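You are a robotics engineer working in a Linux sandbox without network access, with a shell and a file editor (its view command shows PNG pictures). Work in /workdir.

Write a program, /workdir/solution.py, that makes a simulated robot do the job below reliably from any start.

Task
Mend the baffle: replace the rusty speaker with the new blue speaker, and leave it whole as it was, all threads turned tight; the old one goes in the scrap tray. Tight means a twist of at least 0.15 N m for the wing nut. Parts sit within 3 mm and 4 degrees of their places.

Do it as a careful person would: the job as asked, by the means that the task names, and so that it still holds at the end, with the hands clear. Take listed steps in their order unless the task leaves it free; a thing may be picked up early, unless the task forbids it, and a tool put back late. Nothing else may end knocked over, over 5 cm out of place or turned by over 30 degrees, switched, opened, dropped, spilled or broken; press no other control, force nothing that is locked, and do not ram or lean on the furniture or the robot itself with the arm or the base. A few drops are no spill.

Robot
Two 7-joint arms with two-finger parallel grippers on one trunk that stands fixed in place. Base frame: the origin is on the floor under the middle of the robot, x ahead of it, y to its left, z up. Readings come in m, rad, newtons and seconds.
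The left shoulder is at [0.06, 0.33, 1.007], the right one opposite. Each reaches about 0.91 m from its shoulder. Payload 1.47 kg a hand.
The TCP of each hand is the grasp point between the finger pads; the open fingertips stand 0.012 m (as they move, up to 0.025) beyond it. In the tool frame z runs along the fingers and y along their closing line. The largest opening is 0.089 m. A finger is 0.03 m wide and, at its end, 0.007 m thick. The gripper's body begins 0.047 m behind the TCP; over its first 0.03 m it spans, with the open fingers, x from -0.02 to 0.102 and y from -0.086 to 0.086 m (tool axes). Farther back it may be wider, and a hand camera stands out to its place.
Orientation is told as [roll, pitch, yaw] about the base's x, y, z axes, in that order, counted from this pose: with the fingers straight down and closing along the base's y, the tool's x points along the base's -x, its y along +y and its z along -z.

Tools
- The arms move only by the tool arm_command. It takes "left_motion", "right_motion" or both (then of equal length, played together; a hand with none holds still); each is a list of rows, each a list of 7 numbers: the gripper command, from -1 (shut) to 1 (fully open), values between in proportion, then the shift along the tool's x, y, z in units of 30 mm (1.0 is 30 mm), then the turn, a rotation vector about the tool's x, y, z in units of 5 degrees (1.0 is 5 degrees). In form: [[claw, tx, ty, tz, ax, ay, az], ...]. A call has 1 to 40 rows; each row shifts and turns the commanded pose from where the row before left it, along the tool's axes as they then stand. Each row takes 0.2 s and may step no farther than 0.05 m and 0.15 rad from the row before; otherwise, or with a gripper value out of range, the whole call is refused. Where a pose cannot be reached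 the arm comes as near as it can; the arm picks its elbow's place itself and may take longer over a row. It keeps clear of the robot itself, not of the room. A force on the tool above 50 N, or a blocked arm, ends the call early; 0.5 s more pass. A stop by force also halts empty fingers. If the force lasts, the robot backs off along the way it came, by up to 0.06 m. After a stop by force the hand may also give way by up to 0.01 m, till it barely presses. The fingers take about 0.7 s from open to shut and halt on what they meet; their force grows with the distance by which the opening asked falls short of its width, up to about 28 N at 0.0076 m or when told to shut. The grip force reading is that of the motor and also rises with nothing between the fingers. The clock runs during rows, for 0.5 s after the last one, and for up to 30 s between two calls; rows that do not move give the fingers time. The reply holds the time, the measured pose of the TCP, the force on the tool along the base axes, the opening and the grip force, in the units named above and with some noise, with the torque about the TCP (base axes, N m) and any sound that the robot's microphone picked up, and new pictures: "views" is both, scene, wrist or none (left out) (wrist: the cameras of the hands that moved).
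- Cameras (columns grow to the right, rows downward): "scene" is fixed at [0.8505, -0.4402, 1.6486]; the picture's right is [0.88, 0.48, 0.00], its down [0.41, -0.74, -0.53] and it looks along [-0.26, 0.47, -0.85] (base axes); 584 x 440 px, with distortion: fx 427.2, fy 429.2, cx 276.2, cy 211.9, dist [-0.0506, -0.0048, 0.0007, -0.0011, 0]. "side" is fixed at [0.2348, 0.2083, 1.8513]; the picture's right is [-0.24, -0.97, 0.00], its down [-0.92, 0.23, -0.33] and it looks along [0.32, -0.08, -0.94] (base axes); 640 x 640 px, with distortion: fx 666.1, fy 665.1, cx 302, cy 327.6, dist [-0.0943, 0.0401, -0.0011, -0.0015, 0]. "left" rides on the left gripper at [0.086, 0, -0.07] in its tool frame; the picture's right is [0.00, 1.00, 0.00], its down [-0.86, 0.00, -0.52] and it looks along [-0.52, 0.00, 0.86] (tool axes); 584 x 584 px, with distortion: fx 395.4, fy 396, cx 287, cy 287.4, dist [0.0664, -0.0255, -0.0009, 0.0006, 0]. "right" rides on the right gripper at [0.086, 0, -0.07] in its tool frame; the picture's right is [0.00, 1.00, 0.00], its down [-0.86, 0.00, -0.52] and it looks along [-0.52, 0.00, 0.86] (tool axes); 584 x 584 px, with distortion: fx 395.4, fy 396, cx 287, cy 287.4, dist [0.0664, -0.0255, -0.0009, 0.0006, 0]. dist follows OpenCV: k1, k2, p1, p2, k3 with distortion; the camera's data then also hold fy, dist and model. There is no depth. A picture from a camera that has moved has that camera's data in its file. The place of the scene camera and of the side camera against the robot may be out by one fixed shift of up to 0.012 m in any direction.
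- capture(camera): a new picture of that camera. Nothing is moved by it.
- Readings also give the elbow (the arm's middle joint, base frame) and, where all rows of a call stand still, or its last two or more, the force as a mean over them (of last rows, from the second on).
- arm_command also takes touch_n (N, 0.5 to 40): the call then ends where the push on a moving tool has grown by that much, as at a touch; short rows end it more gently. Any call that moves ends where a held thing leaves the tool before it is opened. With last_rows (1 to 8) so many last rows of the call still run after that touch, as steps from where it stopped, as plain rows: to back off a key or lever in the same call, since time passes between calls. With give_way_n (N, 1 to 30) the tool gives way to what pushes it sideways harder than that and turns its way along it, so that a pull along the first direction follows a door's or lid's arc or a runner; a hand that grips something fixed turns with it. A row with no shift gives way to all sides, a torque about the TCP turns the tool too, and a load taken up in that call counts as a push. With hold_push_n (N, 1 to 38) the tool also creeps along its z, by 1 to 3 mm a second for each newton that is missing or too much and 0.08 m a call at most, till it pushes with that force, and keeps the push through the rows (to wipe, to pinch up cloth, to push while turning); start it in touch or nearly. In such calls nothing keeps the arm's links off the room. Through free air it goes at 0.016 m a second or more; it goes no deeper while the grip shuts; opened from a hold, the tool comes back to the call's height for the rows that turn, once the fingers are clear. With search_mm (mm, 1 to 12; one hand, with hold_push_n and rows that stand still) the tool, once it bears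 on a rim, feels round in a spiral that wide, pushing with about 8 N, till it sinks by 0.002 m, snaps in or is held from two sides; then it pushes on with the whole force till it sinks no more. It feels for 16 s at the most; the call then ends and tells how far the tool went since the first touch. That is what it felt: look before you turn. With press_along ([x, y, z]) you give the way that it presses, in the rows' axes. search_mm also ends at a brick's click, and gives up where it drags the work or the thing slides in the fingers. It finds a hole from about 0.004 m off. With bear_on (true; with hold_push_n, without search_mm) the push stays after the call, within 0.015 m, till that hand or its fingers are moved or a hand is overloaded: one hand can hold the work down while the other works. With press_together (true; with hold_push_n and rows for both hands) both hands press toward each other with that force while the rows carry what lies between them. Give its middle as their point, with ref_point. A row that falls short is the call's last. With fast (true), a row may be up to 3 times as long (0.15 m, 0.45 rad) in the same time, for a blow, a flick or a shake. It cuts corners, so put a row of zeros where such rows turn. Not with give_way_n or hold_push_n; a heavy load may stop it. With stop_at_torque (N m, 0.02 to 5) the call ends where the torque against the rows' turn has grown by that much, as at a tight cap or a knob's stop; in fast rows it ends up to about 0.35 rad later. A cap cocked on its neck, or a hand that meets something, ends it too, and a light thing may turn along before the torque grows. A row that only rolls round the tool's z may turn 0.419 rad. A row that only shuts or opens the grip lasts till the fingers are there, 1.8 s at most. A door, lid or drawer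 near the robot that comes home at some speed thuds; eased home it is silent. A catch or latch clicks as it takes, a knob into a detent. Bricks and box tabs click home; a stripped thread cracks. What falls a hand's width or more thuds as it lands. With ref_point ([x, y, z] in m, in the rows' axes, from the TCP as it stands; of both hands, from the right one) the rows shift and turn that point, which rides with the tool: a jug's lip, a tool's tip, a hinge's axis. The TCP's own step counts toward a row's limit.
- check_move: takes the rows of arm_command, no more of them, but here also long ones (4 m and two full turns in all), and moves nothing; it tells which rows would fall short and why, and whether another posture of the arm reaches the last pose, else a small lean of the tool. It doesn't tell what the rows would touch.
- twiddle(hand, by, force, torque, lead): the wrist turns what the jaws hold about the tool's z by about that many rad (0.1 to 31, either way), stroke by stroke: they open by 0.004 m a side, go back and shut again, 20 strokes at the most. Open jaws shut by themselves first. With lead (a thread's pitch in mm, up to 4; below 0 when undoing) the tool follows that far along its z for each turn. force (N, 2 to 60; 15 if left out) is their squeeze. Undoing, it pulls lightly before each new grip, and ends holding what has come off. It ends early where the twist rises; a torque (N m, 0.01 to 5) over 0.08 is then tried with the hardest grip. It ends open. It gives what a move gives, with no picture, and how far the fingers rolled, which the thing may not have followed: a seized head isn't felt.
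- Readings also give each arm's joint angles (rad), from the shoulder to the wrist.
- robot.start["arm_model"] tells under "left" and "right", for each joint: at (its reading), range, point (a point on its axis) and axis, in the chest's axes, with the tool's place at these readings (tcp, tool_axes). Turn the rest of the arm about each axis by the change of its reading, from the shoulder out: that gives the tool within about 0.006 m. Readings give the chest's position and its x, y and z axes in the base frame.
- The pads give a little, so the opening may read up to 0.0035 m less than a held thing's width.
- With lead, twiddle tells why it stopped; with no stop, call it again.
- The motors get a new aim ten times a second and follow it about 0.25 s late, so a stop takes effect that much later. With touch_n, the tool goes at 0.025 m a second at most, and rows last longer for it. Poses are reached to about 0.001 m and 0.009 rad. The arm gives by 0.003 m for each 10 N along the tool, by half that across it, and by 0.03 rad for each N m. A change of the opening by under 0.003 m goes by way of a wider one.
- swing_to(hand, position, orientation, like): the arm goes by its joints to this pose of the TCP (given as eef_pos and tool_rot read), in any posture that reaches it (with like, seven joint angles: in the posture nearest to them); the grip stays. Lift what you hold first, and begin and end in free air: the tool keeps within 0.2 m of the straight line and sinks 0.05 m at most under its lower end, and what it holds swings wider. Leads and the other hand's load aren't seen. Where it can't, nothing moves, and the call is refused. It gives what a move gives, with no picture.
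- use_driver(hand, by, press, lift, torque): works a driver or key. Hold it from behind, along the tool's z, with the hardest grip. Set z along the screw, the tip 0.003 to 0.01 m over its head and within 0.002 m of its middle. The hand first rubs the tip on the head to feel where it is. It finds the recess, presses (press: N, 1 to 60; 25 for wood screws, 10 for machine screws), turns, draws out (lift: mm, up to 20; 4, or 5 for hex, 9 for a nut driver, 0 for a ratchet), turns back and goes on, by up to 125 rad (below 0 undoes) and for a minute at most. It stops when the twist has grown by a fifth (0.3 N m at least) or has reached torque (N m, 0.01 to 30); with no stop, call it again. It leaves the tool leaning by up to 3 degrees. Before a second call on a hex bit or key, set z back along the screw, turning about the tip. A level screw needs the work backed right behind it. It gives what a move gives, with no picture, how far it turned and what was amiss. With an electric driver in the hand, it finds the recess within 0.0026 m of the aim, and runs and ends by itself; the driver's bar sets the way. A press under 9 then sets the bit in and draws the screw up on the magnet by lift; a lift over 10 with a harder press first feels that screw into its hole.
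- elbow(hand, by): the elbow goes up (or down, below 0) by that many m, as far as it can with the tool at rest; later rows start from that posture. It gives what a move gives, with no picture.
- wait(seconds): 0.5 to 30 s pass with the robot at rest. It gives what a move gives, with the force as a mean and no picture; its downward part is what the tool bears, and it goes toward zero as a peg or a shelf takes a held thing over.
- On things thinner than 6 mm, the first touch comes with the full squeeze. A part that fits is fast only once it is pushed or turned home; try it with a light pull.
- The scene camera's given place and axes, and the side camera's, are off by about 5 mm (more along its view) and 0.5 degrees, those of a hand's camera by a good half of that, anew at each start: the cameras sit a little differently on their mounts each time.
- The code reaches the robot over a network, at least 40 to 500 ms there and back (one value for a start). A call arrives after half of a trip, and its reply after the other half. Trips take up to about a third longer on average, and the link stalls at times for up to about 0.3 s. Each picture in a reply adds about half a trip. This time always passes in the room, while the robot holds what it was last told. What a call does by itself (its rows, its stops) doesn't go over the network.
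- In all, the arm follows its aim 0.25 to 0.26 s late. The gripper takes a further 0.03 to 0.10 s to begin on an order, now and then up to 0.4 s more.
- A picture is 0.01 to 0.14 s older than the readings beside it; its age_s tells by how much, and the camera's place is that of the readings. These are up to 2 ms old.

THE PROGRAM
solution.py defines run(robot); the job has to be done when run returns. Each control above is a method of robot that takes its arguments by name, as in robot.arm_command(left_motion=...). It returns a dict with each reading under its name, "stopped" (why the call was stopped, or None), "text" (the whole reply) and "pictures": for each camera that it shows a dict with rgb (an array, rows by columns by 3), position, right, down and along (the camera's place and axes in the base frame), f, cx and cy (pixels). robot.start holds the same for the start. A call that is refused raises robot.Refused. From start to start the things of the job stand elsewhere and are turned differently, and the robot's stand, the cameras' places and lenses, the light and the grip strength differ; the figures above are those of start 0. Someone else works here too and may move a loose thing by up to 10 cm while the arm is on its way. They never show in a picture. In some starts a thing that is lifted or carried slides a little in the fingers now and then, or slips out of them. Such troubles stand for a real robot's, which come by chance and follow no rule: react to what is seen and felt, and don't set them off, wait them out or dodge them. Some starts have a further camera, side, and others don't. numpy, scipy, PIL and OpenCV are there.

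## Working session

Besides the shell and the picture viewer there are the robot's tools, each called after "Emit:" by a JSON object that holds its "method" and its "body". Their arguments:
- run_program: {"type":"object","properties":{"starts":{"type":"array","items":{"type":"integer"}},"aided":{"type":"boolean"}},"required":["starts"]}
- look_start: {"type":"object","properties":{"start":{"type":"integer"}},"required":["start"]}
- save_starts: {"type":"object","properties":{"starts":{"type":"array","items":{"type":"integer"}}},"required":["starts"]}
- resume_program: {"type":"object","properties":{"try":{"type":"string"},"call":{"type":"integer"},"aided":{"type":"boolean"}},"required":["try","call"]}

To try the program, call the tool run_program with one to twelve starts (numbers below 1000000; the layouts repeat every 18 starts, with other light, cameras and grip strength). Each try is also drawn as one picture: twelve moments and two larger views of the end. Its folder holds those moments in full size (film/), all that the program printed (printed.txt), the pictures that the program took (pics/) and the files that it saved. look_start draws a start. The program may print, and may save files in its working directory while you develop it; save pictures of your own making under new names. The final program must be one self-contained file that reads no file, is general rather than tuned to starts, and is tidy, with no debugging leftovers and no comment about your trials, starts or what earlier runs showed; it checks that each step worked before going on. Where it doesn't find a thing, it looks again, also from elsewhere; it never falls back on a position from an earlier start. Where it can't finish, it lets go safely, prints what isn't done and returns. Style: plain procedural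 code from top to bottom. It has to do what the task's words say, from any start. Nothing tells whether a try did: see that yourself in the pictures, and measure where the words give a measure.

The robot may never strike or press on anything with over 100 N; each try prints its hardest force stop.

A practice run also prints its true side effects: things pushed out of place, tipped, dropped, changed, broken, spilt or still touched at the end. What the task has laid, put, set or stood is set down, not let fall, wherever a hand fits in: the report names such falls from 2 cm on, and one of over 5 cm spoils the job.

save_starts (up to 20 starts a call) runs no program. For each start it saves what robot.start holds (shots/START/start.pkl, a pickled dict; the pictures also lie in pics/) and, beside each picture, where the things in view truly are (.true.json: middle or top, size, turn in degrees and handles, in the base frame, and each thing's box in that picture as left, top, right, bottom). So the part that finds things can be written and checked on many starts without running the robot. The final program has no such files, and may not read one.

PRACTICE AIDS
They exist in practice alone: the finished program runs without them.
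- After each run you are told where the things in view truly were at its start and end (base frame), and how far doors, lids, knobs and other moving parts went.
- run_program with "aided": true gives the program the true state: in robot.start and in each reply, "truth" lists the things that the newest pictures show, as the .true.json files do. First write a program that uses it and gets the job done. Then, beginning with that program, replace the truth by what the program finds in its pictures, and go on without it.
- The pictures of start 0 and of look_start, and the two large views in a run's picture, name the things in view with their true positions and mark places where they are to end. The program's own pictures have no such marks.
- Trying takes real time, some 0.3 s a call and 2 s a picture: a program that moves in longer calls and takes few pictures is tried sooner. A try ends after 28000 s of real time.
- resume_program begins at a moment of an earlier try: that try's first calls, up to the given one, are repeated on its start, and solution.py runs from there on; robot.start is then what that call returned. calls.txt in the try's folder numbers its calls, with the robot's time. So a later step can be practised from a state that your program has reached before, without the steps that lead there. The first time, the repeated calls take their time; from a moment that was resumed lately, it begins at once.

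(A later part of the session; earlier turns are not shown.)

Emit:
{"method": "run_program", "body": {"starts": [36,37,39,41,42,44,46,47,50,51,52,53], "aided": true}}

```text
start 36: the program ran to its end; ended at 1869 s after 1121 calls; force stops 0; side effects: none; picture: runs/012_start36/film.png
truly, at the start (base frame, m): baffle board middle [0.621, 0.197, 0.764], turned -103.0 degrees; blue speaker middle [0.645, 0.507, 0.78], turned -34.0 degrees; clamp ring middle [0.621, 0.197, 0.783], turned -103.0 degrees; wing nut middle [0.674, 0.114, 0.782], turned -103.0 degrees; wing nut middle [0.704, 0.249, 0.782], turned -103.0 degrees; wing nut middle [0.569, 0.28, 0.782], turned -103.0 degrees; wing nut middle [0.538, 0.145, 0.782], turned -103.0 degrees; rusty speaker middle [0.621, 0.197, 0.804], turned -103.0 degrees; scrap top [0.625, -0.173, 0.744], turned -64.0 degrees; scrap tray middle [0.625, -0.173, 0.755], turned -64.0 degrees
truly, at the end (base frame, m): baffle board middle [0.62, 0.197, 0.764], turned -103.0 degrees; blue speaker middle [0.621, 0.196, 0.804], turned -103.0 degrees; clamp ring middle [0.621, 0.196, 0.783], turned -103.0 degrees; wing nut middle [0.672, 0.114, 0.782], turned -54.0 degrees; wing nut middle [0.703, 0.249, 0.782], turned 139.0 degrees; wing nut middle [0.568, 0.28, 0.782], turned 120.0 degrees; wing nut middle [0.537, 0.145, 0.782], turned -70.0 degrees; rusty speaker middle [0.626, -0.172, 0.784], turned -131.0 degrees; scrap top [0.625, -0.173, 0.744], turned -64.0 degrees
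The baffle is mended.

start 37: the program ran to its end; ended at 2143 s after 1273 calls; force stops 0; side effects: none; picture: runs/012_start37/film.png
truly, at the start (base frame, m): baffle board middle [0.694, 0.059, 0.764], turned -92.0 degrees; blue speaker middle [0.637, 0.34, 0.78], turned -88.0 degrees; clamp ring middle [0.694, 0.059, 0.783], turned -92.0 degrees; wing nut middle [0.761, -0.013, 0.782], turned -92.0 degrees; wing nut middle [0.766, 0.125, 0.782], turned -92.0 degrees; wing nut middle [0.628, 0.131, 0.782], turned -92.0 degrees; wing nut middle [0.622, -0.008, 0.782], turned -92.0 degrees; rusty speaker middle [0.694, 0.059, 0.804], turned -92.0 degrees; scrap top [0.659, -0.285, 0.744], turned -91.0 degrees
truly, at the end (base frame, m): baffle board middle [0.694, 0.059, 0.764], turned -89.0 degrees; blue speaker middle [0.694, 0.06, 0.804], turned -89.0 degrees; clamp ring middle [0.693, 0.059, 0.783], turned -89.0 degrees; wing nut middle [0.764, -0.009, 0.782], turned -25.0 degrees; wing nut middle [0.762, 0.13, 0.782], turned -27.0 degrees; wing nut middle [0.623, 0.127, 0.782], turned -69.0 degrees; wing nut middle [0.626, -0.012, 0.782], turned -63.0 degrees; rusty speaker middle [0.659, -0.285, 0.784], turned -124.0 degrees; scrap top [0.659, -0.285, 0.744], turned -91.0 degrees
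Setback: the blue speaker is no longer where it was
Not done: put the board back; see that all parts sit right

start 39: the program ran to its end; ended at 2343 s after 1225 calls; force stops 0; side effects: none; picture: runs/012_start39/film.png
truly, at the start (base frame, m): baffle board middle [0.724, 0.149, 0.764], turned -81.0 degrees; blue speaker middle [0.756, 0.475, 0.78], turned 87.0 degrees; clamp ring middle [0.724, 0.149, 0.783], turned -81.0 degrees; wing nut middle [0.803, 0.092, 0.782], turned -81.0 degrees; wing nut middle [0.781, 0.229, 0.782], turned -81.0 degrees; wing nut middle [0.644, 0.206, 0.782], turned -81.0 degrees; wing nut middle [0.666, 0.069, 0.782], turned -81.0 degrees; rusty speaker middle [0.724, 0.149, 0.804], turned -81.0 degrees; scrap top [0.754, -0.172, 0.744], turned -86.0 degrees; scrap tray middle [0.754, -0.172, 0.755], turned -86.0 degrees
truly, at the end (base frame, m): baffle board middle [0.723, 0.151, 0.764], turned -79.0 degrees; blue speaker middle [0.724, 0.15, 0.804], turned -79.0 degrees; clamp ring middle [0.723, 0.15, 0.783], turned -79.0 degrees; wing nut middle [0.804, 0.096, 0.782], turned -28.0 degrees; wing nut middle [0.777, 0.232, 0.782], turned -16.0 degrees; wing nut middle [0.641, 0.205, 0.782], turned -63.0 degrees; wing nut middle [0.668, 0.069, 0.782], turned -65.0 degrees; rusty speaker middle [0.753, -0.171, 0.784], turned -108.0 degrees; scrap top [0.754, -0.172, 0.744], turned -86.0 degrees
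The baffle is mended.

start 41: the program ran to its end; ended at 2461 s after 1378 calls; force stops 0; side effects: none; picture: runs/012_start41/film.png
truly, at the start (base frame, m): baffle board middle [0.587, 0.008, 0.764], turned -87.0 degrees; blue speaker middle [0.563, 0.366, 0.78], turned 26.0 degrees; clamp ring middle [0.587, 0.008, 0.783], turned -87.0 degrees; wing nut middle [0.66, -0.057, 0.782], turned -87.0 degrees; wing nut middle [0.652, 0.081, 0.782], turned -87.0 degrees; wing nut middle [0.514, 0.073, 0.782], turned -87.0 degrees; wing nut middle [0.522, -0.065, 0.782], turned -87.0 degrees; rusty speaker middle [0.587, 0.008, 0.804], turned -87.0 degrees; scrap top [0.523, -0.324, 0.744], turned -94.0 degrees; scrap tray middle [0.523, -0.324, 0.755], turned -94.0 degrees
truly, at the end (base frame, m): baffle board middle [0.585, 0.009, 0.764], turned -87.0 degrees; blue speaker middle [0.585, 0.009, 0.804], turned -87.0 degrees; clamp ring middle [0.585, 0.008, 0.783], turned -87.0 degrees; wing nut middle [0.657, -0.057, 0.782], turned -49.0 degrees; wing nut middle [0.651, 0.081, 0.782], turned -50.0 degrees; wing nut middle [0.512, 0.075, 0.782], turned -71.0 degrees; wing nut middle [0.518, -0.063, 0.782], turned -47.0 degrees; rusty speaker middle [0.526, -0.323, 0.784], turned -122.0 degrees; scrap top [0.523, -0.324, 0.744], turned -94.0 degrees; scrap tray middle [0.523, -0.324, 0.755], turned -94.0 degrees
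The baffle is mended.

start 42: the program ran to its end; ended at 2040 s after 1188 calls; force stops 0; side effects: none; picture: runs/012_start42/film.png
truly, at the start (base frame, m): baffle board middle [0.706, 0.104, 0.764], turned -93.0 degrees; blue speaker middle [0.704, 0.474, 0.78], turned -157.0 degrees; clamp ring middle [0.706, 0.104, 0.783], turned -93.0 degrees; wing nut middle [0.772, 0.031, 0.782], turned -93.0 degrees; wing nut middle [0.779, 0.17, 0.782], turned -93.0 degrees; wing nut middle [0.64, 0.177, 0.782], turned -93.0 degrees; wing nut middle [0.633, 0.038, 0.782], turned -93.0 degrees; rusty speaker middle [0.706, 0.104, 0.804], turned -93.0 degrees; scrap top [0.671, -0.234, 0.744], turned -88.0 degrees
truly, at the end (base frame, m): baffle board middle [0.704, 0.103, 0.764], turned -94.0 degrees; blue speaker middle [0.705, 0.103, 0.804], turned -94.0 degrees; clamp ring middle [0.704, 0.102, 0.783], turned -94.0 degrees; wing nut middle [0.768, 0.029, 0.782], turned -33.0 degrees; wing nut middle [0.778, 0.167, 0.782], turned -30.0 degrees; wing nut middle [0.64, 0.177, 0.782], turned -75.0 degrees; wing nut middle [0.63, 0.038, 0.782], turned -60.0 degrees; rusty speaker middle [0.673, -0.235, 0.784], turned -124.0 degrees; scrap top [0.671, -0.234, 0.744], turned -88.0 degrees
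The baffle is mended.

start 44: the program ran to its end; ended at 2276 s after 1335 calls; force stops 0; side effects: none; picture: runs/012_start44/film.png
truly, at the start (base frame, m): baffle board middle [0.685, 0.272, 0.764], turned -105.0 degrees; blue speaker middle [0.676, 0.601, 0.78], turned -82.0 degrees; clamp ring middle [0.685, 0.272, 0.783], turned -105.0 degrees; wing nut middle [0.734, 0.187, 0.782], turned -105.0 degrees; wing nut middle [0.769, 0.321, 0.782], turned -105.0 degrees; wing nut middle [0.635, 0.357, 0.782], turned -105.0 degrees; wing nut middle [0.6, 0.223, 0.782], turned -105.0 degrees; rusty speaker middle [0.685, 0.272, 0.804], turned -105.0 degrees; scrap top [0.688, -0.127, 0.744], turned -88.0 degrees; scrap tray middle [0.688, -0.127, 0.755], turned -88.0 degrees
truly, at the end (base frame, m): baffle board middle [0.683, 0.27, 0.764], turned -105.0 degrees; blue speaker middle [0.683, 0.271, 0.804], turned -105.0 degrees; clamp ring middle [0.684, 0.27, 0.783], turned -105.0 degrees; wing nut middle [0.733, 0.185, 0.782], turned 111.0 degrees; wing nut middle [0.768, 0.319, 0.782], turned 130.0 degrees; wing nut middle [0.634, 0.355, 0.782], turned 108.0 degrees; wing nut middle [0.599, 0.221, 0.782], turned 95.0 degrees; rusty speaker middle [0.689, -0.126, 0.784], turned -135.0 degrees; scrap top [0.688, -0.127, 0.744], turned -88.0 degrees
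The baffle is mended.

start 46: the program ran to its end; ended at 2299 s after 1155 calls; force stops 0; side effects: none; picture: runs/012_start46/film.png
truly, at the start (base frame, m): baffle board middle [0.513, 0.144, 0.764], turned -96.0 degrees; blue speaker middle [0.554, 0.472, 0.78], turned -66.0 degrees; clamp ring middle [0.513, 0.144, 0.783], turned -96.0 degrees; wing nut middle [0.574, 0.067, 0.782], turned -96.0 degrees; wing nut middle [0.589, 0.205, 0.782], turned -96.0 degrees; wing nut middle [0.451, 0.22, 0.782], turned -96.0 degrees; wing nut middle [0.436, 0.082, 0.782], turned -96.0 degrees; rusty speaker middle [0.513, 0.144, 0.804], turned -96.0 degrees; scrap top [0.54, -0.194, 0.744], turned -74.0 degrees; scrap tray middle [0.54, -0.194, 0.755], turned -74.0 degrees
truly, at the end (base frame, m): baffle board middle [0.513, 0.144, 0.764], turned -96.0 degrees; blue speaker middle [0.514, 0.144, 0.804], turned -96.0 degrees; clamp ring middle [0.514, 0.144, 0.783], turned -96.0 degrees; wing nut middle [0.575, 0.068, 0.782], turned -57.0 degrees; wing nut middle [0.59, 0.205, 0.782], turned -43.0 degrees; wing nut middle [0.452, 0.22, 0.782], turned -74.0 degrees; wing nut middle [0.437, 0.083, 0.782], turned -75.0 degrees; rusty speaker middle [0.542, -0.194, 0.784], turned -122.0 degrees; scrap top [0.54, -0.194, 0.744], turned -74.0 degrees; scrap tray middle [0.54, -0.194, 0.755], turned -74.0 degrees
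The baffle is mended.

start 47: the program ran to its end; ended at 2018 s after 1237 calls; force stops 0; side effects: none; picture: runs/012_start47/film.png
truly, at the start (base frame, m): baffle board middle [0.615, 0.06, 0.764], turned -84.0 degrees; blue speaker middle [0.61, 0.331, 0.78], turned 94.0 degrees; clamp ring middle [0.615, 0.06, 0.783], turned -84.0 degrees; wing nut middle [0.692, -0.002, 0.782], turned -84.0 degrees; wing nut middle [0.677, 0.136, 0.782], turned -84.0 degrees; wing nut middle [0.539, 0.121, 0.782], turned -84.0 degrees; wing nut middle [0.554, -0.016, 0.782], turned -84.0 degrees; rusty speaker middle [0.615, 0.06, 0.804], turned -84.0 degrees; scrap top [0.606, -0.273, 0.744], turned -75.0 degrees; scrap tray middle [0.606, -0.273, 0.755], turned -75.0 degrees
truly, at the end (base frame, m): baffle board middle [0.614, 0.063, 0.764], turned -85.0 degrees; blue speaker middle [0.614, 0.063, 0.804], turned -85.0 degrees; clamp ring middle [0.614, 0.062, 0.783], turned -85.0 degrees; wing nut middle [0.689, -0.001, 0.782], turned -52.0 degrees; wing nut middle [0.678, 0.137, 0.782], turned -51.0 degrees; wing nut middle [0.54, 0.126, 0.782], turned -47.0 degrees; wing nut middle [0.551, -0.012, 0.782], turned -58.0 degrees; rusty speaker middle [0.607, -0.271, 0.784], turned -117.0 degrees; scrap top [0.606, -0.273, 0.744], turned -75.0 degrees; scrap tray middle [0.606, -0.273, 0.755], turned -75.0 degrees
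The baffle is mended.

start 50: the program ran to its end; ended at 2155 s after 1217 calls; force stops 0; side effects: none; picture: runs/012_start50/film.png
truly, at the start (base frame, m): baffle board middle [0.568, 0.23, 0.764], turned -96.0 degrees; blue speaker middle [0.563, 0.518, 0.78], turned -113.0 degrees; clamp ring middle [0.568, 0.23, 0.783], turned -96.0 degrees; wing nut middle [0.629, 0.153, 0.782], turned -96.0 degrees; wing nut middle [0.644, 0.291, 0.782], turned -96.0 degrees; wing nut middle [0.507, 0.307, 0.782], turned -96.0 degrees; wing nut middle [0.491, 0.169, 0.782], turned -96.0 degrees; rusty speaker middle [0.568, 0.23, 0.804], turned -96.0 degrees; scrap top [0.581, -0.095, 0.744], turned -69.0 degrees; scrap tray middle [0.581, -0.095, 0.755], turned -69.0 degrees
truly, at the end (base frame, m): baffle board middle [0.566, 0.231, 0.764], turned -97.0 degrees; blue speaker middle [0.567, 0.23, 0.804], turned -96.0 degrees; clamp ring middle [0.566, 0.231, 0.783], turned -96.0 degrees; wing nut middle [0.627, 0.154, 0.782], turned -53.0 degrees; wing nut middle [0.643, 0.292, 0.782], turned 125.0 degrees; wing nut middle [0.505, 0.308, 0.782], turned 98.0 degrees; wing nut middle [0.489, 0.17, 0.782], turned -67.0 degrees; rusty speaker middle [0.583, -0.096, 0.784], turned -124.0 degrees; scrap top [0.581, -0.095, 0.744], turned -69.0 degrees
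Setback: the blue speaker is no longer where it was
The baffle is mended.

start 51: the program ran to its end; ended at 2075 s after 1188 calls; force stops 0; side effects: none; picture: runs/012_start51/film.png
truly, at the start (base frame, m): baffle board middle [0.723, 0.125, 0.764], turned -108.0 degrees; blue speaker middle [0.761, 0.414, 0.78], turned -173.0 degrees; clamp ring middle [0.723, 0.125, 0.783], turned -108.0 degrees; wing nut middle [0.769, 0.038, 0.782], turned -108.0 degrees; wing nut middle [0.81, 0.17, 0.782], turned -108.0 degrees; wing nut middle [0.678, 0.212, 0.782], turned -108.0 degrees; wing nut middle [0.636, 0.08, 0.782], turned -108.0 degrees; rusty speaker middle [0.723, 0.125, 0.804], turned -108.0 degrees; scrap top [0.762, -0.222, 0.744], turned -93.0 degrees
truly, at the end (base frame, m): baffle board middle [0.72, 0.125, 0.764], turned -107.0 degrees; blue speaker middle [0.721, 0.125, 0.804], turned -108.0 degrees; clamp ring middle [0.72, 0.125, 0.783], turned -107.0 degrees; wing nut middle [0.765, 0.038, 0.782], turned -54.0 degrees; wing nut middle [0.806, 0.171, 0.782], turned 125.0 degrees; wing nut middle [0.674, 0.212, 0.782], turned 91.0 degrees; wing nut middle [0.633, 0.08, 0.782], turned -68.0 degrees; rusty speaker middle [0.763, -0.222, 0.784], turned -141.0 degrees; scrap top [0.762, -0.222, 0.744], turned -93.0 degrees
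The baffle is mended.

start 52: the program ran to its end; ended at 2200 s after 1175 calls; force stops 0; side effects: none; picture: runs/012_start52/film.png
truly, at the start (base frame, m): baffle board middle [0.693, 0.122, 0.764], turned -84.0 degrees; blue speaker middle [0.623, 0.446, 0.78], turned 7.0 degrees; clamp ring middle [0.693, 0.122, 0.783], turned -84.0 degrees; wing nut middle [0.769, 0.06, 0.782], turned -84.0 degrees; wing nut middle [0.755, 0.198, 0.782], turned -84.0 degrees; wing nut middle [0.617, 0.184, 0.782], turned -84.0 degrees; wing nut middle [0.631, 0.046, 0.782], turned -84.0 degrees; rusty speaker middle [0.693, 0.122, 0.804], turned -84.0 degrees; scrap top [0.632, -0.179, 0.744], turned -87.0 degrees; scrap tray middle [0.632, -0.179, 0.755], turned -87.0 degrees
truly, at the end (base frame, m): baffle board middle [0.692, 0.124, 0.764], turned -83.0 degrees; blue speaker middle [0.693, 0.124, 0.804], turned -83.0 degrees; clamp ring middle [0.692, 0.124, 0.783], turned -83.0 degrees; wing nut middle [0.77, 0.064, 0.782], turned -29.0 degrees; wing nut middle [0.752, 0.201, 0.782], turned -23.0 degrees; wing nut middle [0.615, 0.184, 0.782], turned -66.0 degrees; wing nut middle [0.632, 0.046, 0.782], turned -58.0 degrees; rusty speaker middle [0.633, -0.179, 0.784], turned -106.0 degrees; scrap top [0.632, -0.179, 0.744], turned -87.0 degrees
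The baffle is mended.

start 53: the program ran to its end; ended at 2115 s after 1217 calls; force stops 0; side effects: none; picture: runs/012_start53/film.png
truly, at the start (base frame, m): baffle board middle [0.669, 0.058, 0.764], turned -83.0 degrees; blue speaker middle [0.704, 0.372, 0.78], turned 84.0 degrees; clamp ring middle [0.669, 0.058, 0.783], turned -83.0 degrees; wing nut middle [0.747, -0.001, 0.782], turned -83.0 degrees; wing nut middle [0.729, 0.136, 0.782], turned -83.0 degrees; wing nut middle [0.592, 0.118, 0.782], turned -83.0 degrees; wing nut middle [0.61, -0.019, 0.782], turned -83.0 degrees; rusty speaker middle [0.669, 0.058, 0.804], turned -83.0 degrees; scrap top [0.721, -0.297, 0.744], turned -91.0 degrees; scrap tray middle [0.721, -0.297, 0.755], turned -91.0 degrees
truly, at the end (base frame, m): baffle board middle [0.668, 0.061, 0.764], turned -83.0 degrees; blue speaker middle [0.668, 0.06, 0.804], turned -84.0 degrees; clamp ring middle [0.668, 0.06, 0.783], turned -84.0 degrees; wing nut middle [0.745, 0.0, 0.782], turned 163.0 degrees; wing nut middle [0.729, 0.137, 0.782], turned -19.0 degrees; wing nut middle [0.591, 0.122, 0.782], turned -66.0 degrees; wing nut middle [0.607, -0.016, 0.782], turned -51.0 degrees; rusty speaker middle [0.721, -0.297, 0.784], turned -121.0 degrees; scrap top [0.721, -0.297, 0.744], turned -91.0 degrees
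Setback: the wing nut is stuck
The baffle is mended.
```

```bash
cd /workdir/runs; for r in 012_start*; do echo == $r; grep "TWISTS" $r/log.txt | cut -c1-150; done
```

```text
== 012_start36
 1373   TWISTS (-1, -1) 0.01 0.10 0.18 0.18 0.18 0.23 0.24 0.26
 1437   TWISTS (1, 1) 0.01 0.03 0.11 0.14 0.16 0.19 0.17 0.17 0.23 0.24 0.25
 1496   TWISTS (-1, 1) -0.01 0.02 0.03 0.06 0.07 0.09 0.10 0.17 0.24 0.25
 1555   TWISTS (1, -1) 0.00 0.07 0.10 0.13 0.20 0.15 0.18 0.21 0.28 0.28
 1588   TWISTS (-1, -1) 0.03 0.09 0.27 0.26
 1634   TWISTS (1, 1) 0.02 0.17 0.18 0.21 0.23 0.28 0.27
 1667   TWISTS (-1, 1) 0.02 0.17 0.31 0.29
 1710   TWISTS (1, -1) 0.02 0.08 0.23 0.23 0.31 0.32
 1744   TWISTS (-1, -1) 0.00 0.11 0.36 0.32
 1780   TWISTS (1, 1) 0.00 0.09 0.30 0.27
 1811   TWISTS (-1, 1) 0.03 0.24 0.27
 1846   TWISTS (1, -1) 0.01 0.05 0.26 0.31
== 012_start37
 1487   TWISTS (-1, -1) 0.01 0.08 0.17 0.19 0.22 0.21 0.22 0.22 0.30 0.27
 1547   TWISTS (1, 1) 0.00 0.09 0.08 0.09 0.14 0.22 0.20 0.24 0.26
 1622   TWISTS (-1, 1) 0.00 0.05 0.07 0.09 0.09 0.13 0.14 0.16 0.19 0.22 0.21 0.28 0.29
 1691   TWISTS (1, -1) -0.02 0.05 0.08 0.16 0.15 0.14 0.18 0.24 0.23 0.27 0.26
 1725   TWISTS (-1, -1) 0.00 0.09 0.24 0.26
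 1783   TWISTS (1, 1) 0.01 0.08 0.09 0.15 0.17 0.21 0.23 0.26 0.25
 1819   TWISTS (-1, 1) 0.01 0.14 0.26 0.29
 1859   TWISTS (1, -1) 0.03 0.10 0.20 0.26 0.24
 1899   TWISTS (-1, -1) 0.02 0.10 0.22 0.29 0.33
 1934   TWISTS (1, 1) 0.02 0.11 0.24 0.28
 1972   TWISTS (-1, 1) 0.01 0.15 0.29 0.29
 2007   TWISTS (1, -1) -0.02 0.14 0.24 0.26
== 012_start39
 1636   TWISTS (-1, -1) 0.00 0.07 0.16 0.16 0.18 0.22 0.22 0.26 0.30
 1719   TWISTS (1, 1) -0.02 0.08 0.14 0.10 0.16 0.17 0.20 0.22 0.20 0.22 0.28 0.29
 1796   TWISTS (-1, 1) 0.00 0.01 0.07 0.05 0.11 0.09 0.10 0.14 0.19 0.24 0.25
 1879   TWISTS (1, -1) 0.04 0.08 0.09 0.09 0.13 0.12 0.16 0.16 0.18 0.21 0.26 0.31
 1935   TWISTS (-1, -1) 0.03 0.11 0.20 0.24 0.23 0.27 0.30
 1997   TWISTS (1, 1) 0.00 0.01 0.14 0.15 0.14 0.21 0.25 0.24
 2043   TWISTS (-1, 1) 0.00 0.08 0.22 0.31 0.30
 2084   TWISTS (1, -1) 0.00 0.12 0.24 0.28
 2131   TWISTS (-1, -1) 0.01 0.08 0.20 0.32 0.35
 2171   TWISTS (1, 1) 0.00 0.10 0.24 0.24
 2219   TWISTS (-1, 1) 0.01 0.34 0.15 0.28 0.35
 2260   TWISTS (1, -1) 0.00 0.04 0.24 0.30
== 012_start41
 1574   TWISTS (-1, -1) 0.00 0.10 0.16 0.19 0.21 0.20 0.24 0.24
 1669   TWISTS (1, 1) 0.03 0.07 0.03 0.11 0.15 0.13 0.18 0.18 0.19 0.21 0.20 0.27 0.23 0.24 0.26
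 1748   TWISTS (-1, 1) 0.01 0.05 0.05 0.04 0.07 0.10 0.12 0.20 0.23 0.23 0.30 0.30
 1818   TWISTS (1, -1) -0.01 0.09 0.10 0.14 0.13 0.17 0.18 0.22 0.25 0.26
 1857   TWISTS (-1, -1) 0.00 0.13 0.24 0.28
 1971   TWISTS (1, 1) 0.03 0.10 0.00 0.00 0.02 0.01 0.02 0.00 -0.01 0.02 0.02 -0.01 0.00 0.02 -0.01 -0.01 0.03 0.03 -0.01
 2016   TWISTS (-1, 1) 0.02 0.09 0.23 0.27 0.34
 2055   TWISTS (1, -1) 0.03 0.17 0.25 0.25
 2094   TWISTS (-1, -1) -0.02 0.09 0.26 0.26
 2158   TWISTS (1, 1) 0.01 0.17 0.20 0.20 0.20 0.26 0.16 0.26 0.27
 2202   TWISTS (-1, 1) 0.00 0.11 0.21 0.27 0.40
 2252   TWISTS (1, -1) 0.06 0.12 0.26 0.23 0.27 0.29
 2290   TWISTS (-1, -1) 0.02 0.12 0.26 0.25
 2334   TWISTS (1, 1) 0.00 0.08 0.21 0.26 0.25
 2371   TWISTS (-1, 1) -0.01 0.27 0.25
 2406   TWISTS (1, -1) 0.01 0.30 0.35
== 012_start42
 1461   TWISTS (-1, -1) 0.00 0.04 0.20 0.20 0.12 0.21 0.24 0.27
 1527   TWISTS (1, 1) -0.01 0.08 0.13 0.18 0.15 0.19 0.20 0.24 0.23 0.27 0.24
 1606   TWISTS (-1, 1) -0.02 0.07 0.05 0.08 0.07 0.12 0.12 0.16 0.15 0.14 0.20 0.22 0.24 0.28
 1660   TWISTS (1, -1) 0.00 0.09 0.17 0.17 0.20 0.21 0.28 0.26
 1700   TWISTS (-1, -1) 0.02 0.13 0.23 0.26 0.28
 1753   TWISTS (1, 1) 0.00 0.02 0.14 0.12 0.16 0.23 0.25 0.27
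 1786   TWISTS (-1, 1) -0.02 0.33 0.33
 1831   TWISTS (1, -1) 0.02 0.11 0.22 0.22 0.25 0.27
 1865   TWISTS (-1, -1) -0.01 0.09 0.32 0.28
 1900   TWISTS (1, 1) 0.00 0.14 0.25 0.26
 1932   TWISTS (-1, 1) 0.00 0.33 0.24
 1967   TWISTS (1, -1) 0.01 0.20 0.28 0.27
== 012_start44
 1510   TWISTS (-1, -1) 0.01 0.09 0.09 0.09 0.14 0.17 0.18 0.19 0.20 0.22 0.24 0.28
 1582   TWISTS (1, 1) 0.03 0.07 0.13 0.17 0.16 0.17 0.16 0.21 0.22 0.23 0.24 0.27
 1652   TWISTS (-1, 1) -0.01 0.04 0.04 0.08 0.07 0.12 0.14 0.13 0.19 0.25 0.25
 1720   TWISTS (1, -1) -0.01 0.01 0.07 0.09 0.12 0.12 0.17 0.18 0.22 0.24 0.24
 1762   TWISTS (-1, -1) -0.01 0.14 0.23 0.25 0.27
 1818   TWISTS (1, 1) 0.00 0.11 0.14 0.19 0.17 0.21 0.26 0.27
 1854   TWISTS (-1, 1) 0.00 0.12 0.25 0.29
 1896   TWISTS (1, -1) -0.03 0.20 0.20 0.25 0.28
 1932   TWISTS (-1, -1) -0.02 0.13 0.26 0.31
 1970   TWISTS (1, 1) -0.02 0.15 0.24 0.26
 2008   TWISTS (-1, 1) 0.02 0.11 0.24 0.29
 2054   TWISTS (1, -1) -0.02 0.00 0.22 0.17 0.26 0.30
 2097   TWISTS (-1, -1) -0.01 0.14 0.21 0.31 0.34
 2134   TWISTS (1, 1) 0.04 0.17 0.26 0.26
 2172   TWISTS (-1, 1) 0.01 0.14 0.26 0.27
 2209   TWISTS (1, -1) -0.02 0.08 0.26 0.32
== 012_start46
 1632   TWISTS (-1, -1) 0.00 0.12 0.17 0.16 0.23 0.22 0.23 0.31 0.27
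 1704   TWISTS (1, 1) 0.00 0.06 0.01 0.17 0.16 0.20 0.20 0.24 0.24
 1796   TWISTS (-1, 1) 0.00 0.04 0.04 0.10 0.09 0.10 0.14 0.14 0.18 0.19 0.23 0.27 0.25
 1879   TWISTS (1, -1) 0.00 0.05 0.07 0.08 0.10 0.05 0.13 0.19 0.19 0.31 0.33
 1927   TWISTS (-1, -1) 0.03 0.10 0.22 0.27 0.28
 2008   TWISTS (1, 1) -0.01 0.06 0.11 0.13 0.15 0.14 0.18 0.20 0.22 0.29 0.26
 2047   TWISTS (-1, 1) 0.00 0.31 0.33
 2096   TWISTS (1, -1) 0.00 0.24 0.22 0.24 0.29
 2138   TWISTS (-1, -1) 0.00 0.08 0.30 0.29
 2178   TWISTS (1, 1) 0.00 0.27 0.29
 2221   TWISTS (-1, 1) 0.01 0.17 0.30 0.33
 2270   TWISTS (1, -1) 0.00 0.01 0.23 0.26 0.34
== 012_start47
 1404   TWISTS (-1, -1) -0.02 0.18 0.24 0.20 0.25 0.27
 1469   TWISTS (1, 1) -0.02 0.08 0.09 0.02 0.10 0.15 0.17 0.16 0.21 0.24 0.27
 1575   TWISTS (-1, 1) 0.00 0.08 0.09 0.11 0.12 0.16 0.08 0.01 0.01 0.00 0.03 0.02 -0.02 0.01 -0.01 0.01 0.02 0.00 0.02 0.01 0.02
 1651   TWISTS (1, -1) 0.01 0.06 0.07 0.07 0.13 0.15 0.00 0.15 0.14 0.23 0.22 0.30 0.26
 1685   TWISTS (-1, -1) 0.02 0.02 0.24 0.26
 1747   TWISTS (1, 1) 0.04 0.11 0.13 0.03 0.22 0.18 0.23 0.22 0.28 0.32
 1778   TWISTS (-1, 1) 0.01 0.25 0.25
 1811   TWISTS (1, -1) -0.03 0.20 0.26 0.26
 1851   TWISTS (-1, -1) -0.01 0.34 0.13 0.33 0.46
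 1890   TWISTS (1, 1) 0.02 0.31 0.23 0.30 0.48
 1919   TWISTS (-1, 1) -0.03 0.29 0.29
 1957   TWISTS (1, -1) -0.01 0.09 0.22 0.33 0.31
== 012_start50
 1501   TWISTS (-1, -1) -0.01 0.17 0.17 0.18 0.19 0.22 0.26 0.28
 1582   TWISTS (1, 1) 0.00 0.06 0.08 0.04 0.14 0.17 0.18 0.19 0.20 0.21 0.19 0.26 0.25
 1677   TWISTS (-1, 1) 0.00 0.04 0.03 0.08 0.07 0.10 0.09 0.15 0.17 0.15 0.20 0.21 0.26 0.23 0.28 0.25
 1745   TWISTS (1, -1) -0.01 -0.01 0.11 0.18 0.12 0.15 0.18 0.19 0.26 0.24
 1787   TWISTS (-1, -1) -0.01 0.11 0.20 0.24 0.28
 1848   TWISTS (1, 1) 0.00 0.12 0.13 0.16 0.22 0.21 0.23 0.25 0.26
 1891   TWISTS (-1, 1) 0.00 0.12 0.27 0.23 0.33
 1947   TWISTS (1, -1) 0.02 0.11 0.17 0.19 0.20 0.23 0.26 0.24
 1987   TWISTS (-1, -1) -0.01 0.13 0.26 0.30
 2030   TWISTS (1, 1) 0.00 0.09 0.21 0.26 0.26
 2067   TWISTS (-1, 1) -0.01 0.15 0.26 0.29
 2110   TWISTS (1, -1) -0.01 0.04 0.20 0.26 0.26
== 012_start51
 1485   TWISTS (-1, -1) -0.01 0.00 0.01 0.15 0.19 0.20 0.24 0.24
 1558   TWISTS (1, 1) -0.01 0.05 0.10 0.12 0.13 0.16 0.17 0.14 0.22 0.20 0.25 0.27
 1635   TWISTS (-1, 1) -0.01 0.06 0.06 0.08 0.10 0.10 0.13 0.15 0.15 0.18 0.23 0.26 0.31
 1685   TWISTS (1, -1) -0.01 0.02 0.15 0.14 0.18 0.25 0.24
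 1722   TWISTS (-1, -1) 0.02 0.09 0.29 0.26
 1771   TWISTS (1, 1) 0.00 0.16 0.17 0.22 0.22 0.25 0.28
 1808   TWISTS (-1, 1) 0.01 0.12 0.28 0.30
 1862   TWISTS (1, -1) 0.01 0.07 0.16 0.18 0.22 0.22 0.26 0.26
 1894   TWISTS (-1, -1) -0.01 0.30 0.36
 1935   TWISTS (1, 1) 0.00 0.09 0.21 0.29 0.27
 1978   TWISTS (-1, 1) 0.01 0.37 0.17 0.29 0.42
 2019   TWISTS (1, -1) -0.01 0.01 0.23 0.26 0.30
== 012_start52
 1550   TWISTS (-1, -1) 0.01 0.11 0.09 0.17 0.19 0.17 0.33 0.33
 1633   TWISTS (1, 1) 0.04 0.07 0.12 0.12 0.13 0.06 0.17 0.09 0.25 0.23 0.25 0.30
 1714   TWISTS (-1, 1) 0.00 0.03 0.05 0.05 0.10 0.05 0.11 0.00 0.00 0.16 0.25 0.27
 1782   TWISTS (1, -1) 0.00 -0.01 0.07 0.12 0.16 0.08 0.19 0.25 0.25
 1821   TWISTS (-1, -1) -0.01 0.12 0.25 0.29
 1888   TWISTS (1, 1) 0.00 0.11 0.12 0.14 0.18 0.24 0.23 0.28 0.32
 1927   TWISTS (-1, 1) 0.01 0.12 0.28 0.33
 1972   TWISTS (1, -1) 0.02 0.19 0.19 0.25 0.25
 2012   TWISTS (-1, -1) 0.01 0.09 0.31 0.36
 2047   TWISTS (1, 1) 0.00 0.27 0.29
 2083   TWISTS (-1, 1) 0.01 0.29 0.30
 2124   TWISTS (1, -1) -0.01 0.10 0.29 0.29
== 012_start53
 1542   TWISTS (-1, -1) 0.01 0.14 0.24 0.22 0.24 0.23 0.26 0.30
 1615   TWISTS (1, 1) 0.00 0.09 0.09 0.11 0.02 0.17 0.18 0.21 0.23 0.23 0.27 0.28
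 1686   TWISTS (-1, 1) 0.02 0.05 0.06 0.08 0.09 0.11 0.07 0.15 0.18 0.20 0.27 0.25
 1752   TWISTS (1, -1) 0.01 0.06 0.10 0.12 0.15 0.16 0.16 0.21 0.23 0.24 0.29
 1787   TWISTS (-1, -1) -0.01 0.12 0.29 0.30
 1836   TWISTS (1, 1) -0.01 0.01 0.13 0.17 0.19 0.26 0.25
 1872   TWISTS (-1, 1) 0.02 0.11 0.32 0.29
 1902   TWISTS (1, -1) 0.02 0.25 0.27
 1938   TWISTS (-1, -1) 0.00 0.06 0.32 0.32
 1973   TWISTS (1, 1) 0.00 0.04 0.24 0.24
 2014   TWISTS (-1, 1) -0.03 0.33 0.21 0.31 0.48
 2044   TWISTS (1, -1) 0.01 0.26 0.29
```

```bash
cd /workdir/runs; grep -A400 "===== put_board_back" 012_start37/log.txt | grep -v "^ *[0-9]*     \." | grep -v "from.*y" | head -30;  grep -A400 "===== put_board_back" 012_start37/log.txt | grep "fit board" | cut -c1-60 | uniq -f1 | head -40; grep -B28 -A22 SETBACK 012_start53/log.txt | cut -c1-250
```

```text
 2007 ===== put_board_back ()
 2031 ===== put_board_back ()
 2049 ===== put_board_back ()
 2066 ===== put_board_back ()
 2084 ===== put_board_back ()
 2102 ===== put_board_back ()
 2120 ===== put_board_back ()
 2011   fit board (601.8 92.9 739.9 y-0.2 t0.0) agree 1.00 f
 2014   fit board (601.7 92.9 739.9 y-0.2 t0.0) agree 1.00 f
 2031   fit board (689.2 61.0 739.9 y1.7 t0.0) agree 1.00 fr
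 2034   fit board (688.9 61.0 739.9 y1.7 t0.0) agree 1.00 fr
 2037   fit board (689.1 60.7 739.9 y1.7 t0.0) agree 1.00 fr
 2049   fit board (692.5 59.6 739.9 y1.4 t0.0) agree 1.00 fr
 2051   fit board (692.2 59.6 739.9 y1.4 t0.0) agree 1.00 fr
 2054   fit board (692.5 59.7 739.9 y1.4 t0.0) agree 1.00 fr
 2066   fit board (692.3 59.7 739.9 y1.4 t0.0) agree 1.00 fr
 2069   fit board (692.3 59.8 739.9 y1.4 t0.0) agree 1.00 fr
 2072   fit board (692.2 59.6 739.9 y1.4 t0.0) agree 1.00 fr
 2084   fit board (693.0 58.9 739.9 y1.2 t0.0) agree 1.00 fr
 2102   fit board (693.2 59.5 739.9 y1.3 t0.0) agree 1.00 fr
 2105   fit board (693.3 59.2 739.9 y1.2 t0.0) agree 1.00 fr
 2108   fit board (693.2 59.3 739.9 y1.2 t0.0) agree 1.00 fr
 2120   fit board (693.6 59.2 739.9 y1.3 t0.0) agree 1.00 fr
 2122   fit board (693.1 59.0 739.9 y1.3 t0.0) agree 1.00 fr
 2125   fit board (693.1 59.1 739.9 y1.3 t0.0) agree 1.00 fr
 2137   fit board (693.2 59.1 739.9 y1.3 t0.0) agree 1.00 fr
  511     . 235 l 10 (667.6 30.5 810.6 y72.1 t0.2) miss [0.3 0.4 0.7] F [1.5, 0.6, 0.3] T [0.02, -0.05, -0.05] op 8.7 gf 1 j7 1.60
  515     . 236 l 12 (667.2 30.7 810.7 y-125.1 t0.2) miss [-0.1  0.6  0.8] F [0.8, -0.3, 0.1] T [-0.01, 0.02, 0.0] op 9.1 gf 0 j7 -1.59
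  518     . 237 l 10 (667.9 28.9 810.7 y72.6 t0.3) miss [ 0.6 -1.2  0.4] F [4.0, -3.6, 0.0] T [-0.11, -0.05, 0.02] op 4.7 gf 10 j7 1.61
  522     . 238 l 12 (667.1 31.1 810.6 y-125.0 t0.2) miss [-0.2  1.   0.3] F [0.5, -1.0, 0.2] T [-0.02, 0.04, 0.02] op 8.3 gf 1 j7 -1.58
  524     . 239 l 10 (667.1 30.7 810.3 y72.4 t0.1) miss [-0.2  0.6 -0.4] F [1.0, -0.1, -0.3] T [0.05, -0.03, 0.04] op 7.9 gf 0 j7 1.61
  528     . 240 l 12 (668.1 30.3 810.4 y-125.0 t0.2) miss [ 0.8  0.2 -0.3] F [0.2, 0.2, 0.3] T [0.0, -0.03, -0.02] op 7.9 gf 0 j7 -1.57
  530     . 241 l 10 (667.7 30.7 811.9 y72.3 t0.0) miss [0.4 0.6 0.8] F [1.9, 0.0, 0.3] T [0.02, -0.03, -0.04] op 8.4 gf 1 j7 1.60
  534     . 242 l 12 (667.1 30.0 811.8 y-124.9 t0.3) miss [-0.2 -0.1  0.7] F [-0.2, -0.5, 0.6] T [-0.01, 0.01, -0.06] op 8.7 gf 0 j7 -1.57
  537     . 243 l 10 (667.7 31.2 811.4 y72.2 t0.2) miss [ 0.4  1.1 -0.1] F [0.9, -0.2, 0.2] T [0.0, -0.04, -0.06] op 8.0 gf 0 j7 1.61
  540     . 244 l 12 (668.1 30.7 811.9 y-124.7 t0.1) miss [0.8 0.6 0.4] F [0.7, -0.6, 0.3] T [0.01, 0.01, 0.02] op 8.3 gf 0 j7 -1.57
  543     . 245 l 10 (667.6 30.7 811.7 y72.2 t0.2) miss [ 0.3  0.6 -0.2] F [0.6, 1.1, 0.0] T [0.01, -0.01, 0.0] op 8.2 gf 0 j7 1.60
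  547     . 246 l 12 (667.3 31.4 811.1 y-124.9 t0.2) miss [-0.   1.3 -0.8] F [1.2, -0.5, 0.6] T [-0.05, -0.06, 0.04] op 8.8 gf 1 j7 -1.57
  549     . 247 l 10 (667.4 30.6 812.4 y72.2 t0.2) miss [0.1 0.5 0.1] F [1.7, 0.9, 0.2] T [0.02, -0.08, 0.0] op 8.8 gf 0 j7 1.61
  553     . 248 l 12 (667.5 30.1 812.6 y-125.1 t0.1) miss [0.2 0.  0.3] F [0.3, 0.2, 0.6] T [-0.01, -0.03, 0.03] op 7.6 gf 0 j7 -1.57
  555     . 249 l 10 (668.1 30.2 811.6 y72.6 t0.2) miss [ 0.8  0.1 -1.1] F [0.6, 1.6, 0.6] T [-0.02, -0.07, -0.02] op 7.6 gf 0 j7 1.61
  559     . 250 l 12 (666.6 30.0 812.9 y-124.8 t0.2) miss [-0.7 -0.1  0.2] F [2.1, -1.7, 0.1] T [-0.03, -0.03, 0.02] op 7.3 gf 1 j7 -1.57
  562     . 251 l 10 (666.5 29.9 812.1 y72.3 t0.3) miss [-0.8 -0.2 -0.8] F [0.7, 0.3, 0.3] T [-0.01, -0.04, 0.01] op 7.3 gf 0 j7 1.61
  565     . 252 l 12 (667.5 30.1 811.9 y-125.0 t0.3) miss [ 0.2  0.  -1. ] F [0.2, -0.3, 0.6] T [0.02, 0.03, 0.01] op 8.4 gf 0 j7 -1.58
  568     . 253 l 10 (666.8 30.0 812.4 y72.4 t0.2) miss [-0.5 -0.1 -0.5] F [-0.4, 0.1, 0.3] T [-0.02, 0.03, 0.01] op 8.4 gf 0 j7 1.61
  572     . 254 l 12 (666.8 30.2 812.2 y-124.9 t0.1) miss [-0.5  0.1 -0.7] F [-1.0, 0.3, -0.1] T [0.02, 0.0, 0.0] op 6.9 gf 0 j7 -1.57
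  574     . 255 l 10 (666.6 30.5 812.4 y72.3 t0.3) miss [-0.7  0.4 -0.5] F [-0.3, 0.6, -0.2] T [0.01, 0.0, 0.01] op 7.1 gf 0 j7 1.60
  576     . 256 l 1 (666.6 30.4 812.1 y72.2 t0.3) miss [-0.5  0.2 -0.6] F [0.9, -0.6, -0.1] T [0.02, 0.01, 0.02] op 35.9 gf 0 j7 1.60
  576   strokes 15 None
  578     . 257 l 12 (666.6 30.3 813.3 y-119.4 t0.3) miss [-0.7  0.2 -1.6] F [-0.4, -0.3, 0.4] T [-0.03, -0.02, 0.03] op 35.9 gf 0 j7 -1.48
  580     . 258 l 1 (666.6 30.3 813.3 y-119.3 t0.4) miss [-0.5  0.1 -1. ] F [-0.3, -0.5, 0.3] T [-0.05, 0.0, -0.02] op 22.0 gf 0 j7 -1.48
  581     . 259 l 6 (667.9 30.9 805.8 y-119.3 t0.2) miss [ 0.6  0.8 -0.1] F [1.3, 1.0, 0.5] T [-0.02, 0.02, 0.02] op 22.0 gf 0 j7 -1.49
  582     . 260 l 1 (668.1 30.7 805.9 y-119.3 t0.2) miss [0.6 0.3 0. ] F [1.5, -1.2, -0.4] T [0.01, 0.0, 0.05] op 11.6 gf 28 j7 -1.49
  584     . 261 l 9 (667.6 30.4 811.9 y-119.3 t0.2) miss [-0.1 -0.1 -9. ] F [2.5, -0.6, 0.2] T [-0.01, -0.1, 0.01] op 11.6 gf 29 j7 -1.49 stopped in row 6 (left hand): the force on the tool changed by as much as was asked; the commanded pose now li
  584 SETBACK the wing nut is stuck
  586     . 262 l 5 (667.8 30.3 805.6 y-119.3 t0.2) miss [-0.3 -0.4  3.7] F [1.1, 0.8, 1.1] T [0.0, -0.05, -0.01] op 11.6 gf 28 j7 -1.49 stopped in row 4 (left hand): the force on the tool changed by as much as was asked; the commanded pose now li
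  587     . 263 l 1 (667.8 30.3 805.6 y-119.3 t0.2) miss [0. 0. 0.] F [-0.7, -0.1, 0.7] T [0.01, 0.01, -0.01] op 29.4 gf 0 j7 -1.49
  588     . 264 l 6 (669.2 30.1 887.3 y-119.3 t0.2) miss [ 1.4 -0.2  2.4] F [-0.7, -1.4, 0.4] T [0.04, -0.02, 0.05] op 29.4 gf 0 j7 -1.51
  588 ===== remove_nut ((1, -1),)
  590     . 265 l 7 (619.3 81.0 939.3 y-23.5 t0.2) miss [-0.6 -0.2 -0.6] F [-0.3, -0.7, 0.4] T [-0.03, -0.01, 0.01] op 88.8 gf 0 j7 0.04
  592   fit board (592.0 93.9 739.9 y4.8 t0.0) agree 0.99 from (592.5 93.3 739.9 y4.8 t0.0) [#267 true 593 93 foot 740 y-85.0 t0]
  592 working place (592.0 93.9 739.9 y4.8 t0.0)
  594     . 268 l 4 (666.6 29.7 882.7 y-25.8 t0.2) miss [-0.3 -1.  -2.2] F [-0.7, -0.1, -0.4] T [0.0, 0.01, -0.01] op 35.3 gf 0 j7 0.04
  597     . 269 l 12 (666.7 30.7 830.0 y-26.3 t0.2) miss [-0.2  0.   0.1] F [0.2, 0.0, -0.7] T [0.0, 0.0, -0.01] op 36.0 gf 0 j7 0.04
  598   nut on (1, -1) (666.9 30.7 778.8 y70.7 t0.0) overlap 0.79 [#271 true 668 30 foot 780 y70.0 t0]
  601     . 272 l 6 (666.5 30.5 830.7 y-109.5 t0.2) miss [-0.4 -0.2  0.8] F [-1.0, -0.6, -0.2] T [0.01, 0.04, -0.01] op 36.0 gf 0 j7 -1.31
  602     . 273 l 5 (666.4 31.0 813.0 y-109.3 t0.2) miss [-0.5  0.3  0.2] F [-0.3, 0.0, -0.1] T [0.01, -0.01, -0.02] op 36.0 gf 0 j7 -1.31
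  603     . 274 l 1 (666.4 31.1 813.1 y-109.3 t0.2) miss [-0.3  0.3  0.2] F [0.0, 0.5, -0.2] T [0.0, -0.01, 0.02] op 8.8 gf 0 j7 -1.31
  606     . 275 l 9 (666.9 31.0 813.6 y72.4 t0.2) miss [0.  0.3 0.7] F [0.9, -0.2, -0.6] T [-0.01, -0.02, 0.01] op 6.9 gf 1 j7 1.62
  610     . 276 l 12 (667.2 29.9 813.5 y-124.8 t0.2) miss [ 0.3 -0.8  0.6] F [1.9, -0.8, 0.1] T [-0.07, -0.07, 0.04] op 7.5 gf 1 j7 -1.55
  612     . 277 l 10 (666.6 31.4 812.6 y72.3 t0.3) miss [-0.3  0.7 -0.3] F [-0.4, 0.0, -0.2] T [0.01, -0.01, 0.01] op 7.5 gf 0 j7 1.62
  616     . 278 l 12 (667.0 30.3 813.1 y-124.7 t0.2) miss [ 0.1 -0.4  0.2] F [1.0, 0.4, -0.1] T [-0.03, 0.0, 0.01] op 7.2 gf 0 j7 -1.55
  618     . 279 l 10 (666.3 31.3 814.2 y72.4 t0.1) miss [-0.6  0.6  1.3] F [-0.1, 0.1, 0.7] T [0.0, 0.02, 0.04] op 7.2 gf 0 j7 1.63
  622     . 280 l 12 (667.2 30.5 811.9 y-124.8 t0.2) miss [ 0.3 -0.2 -1. ] F [-0.1, 0.8, -0.5] T [-0.01, 0.02, 0.0] op 8.5 gf 0 j7 -1.55
  625     . 281 l 10 (666.3 30.2 811.8 y72.6 t0.2) miss [-0.6 -0.5 -1.1] F [0.1, -0.3, -0.5] T [0.01, -0.01, 0.01] op 8.5 gf 0 j7 1.64
  629     . 282 l 12 (666.6 30.2 812.3 y-124.9 t0.2) miss [-0.3 -0.5 -0.6] F [0.2, -0.1, -0.4] T [0.0, 0.02, -0.02] op 7.1 gf 0 j7 -1.55
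  632     . 283 l 10 (666.5 31.0 812.0 y72.2 t0.3) miss [-0.4  0.3 -0.9] F [-0.7, 0.7, 0.5] T [0.04, 0.0, -0.03] op 7.1 gf 0 j7 1.63
```

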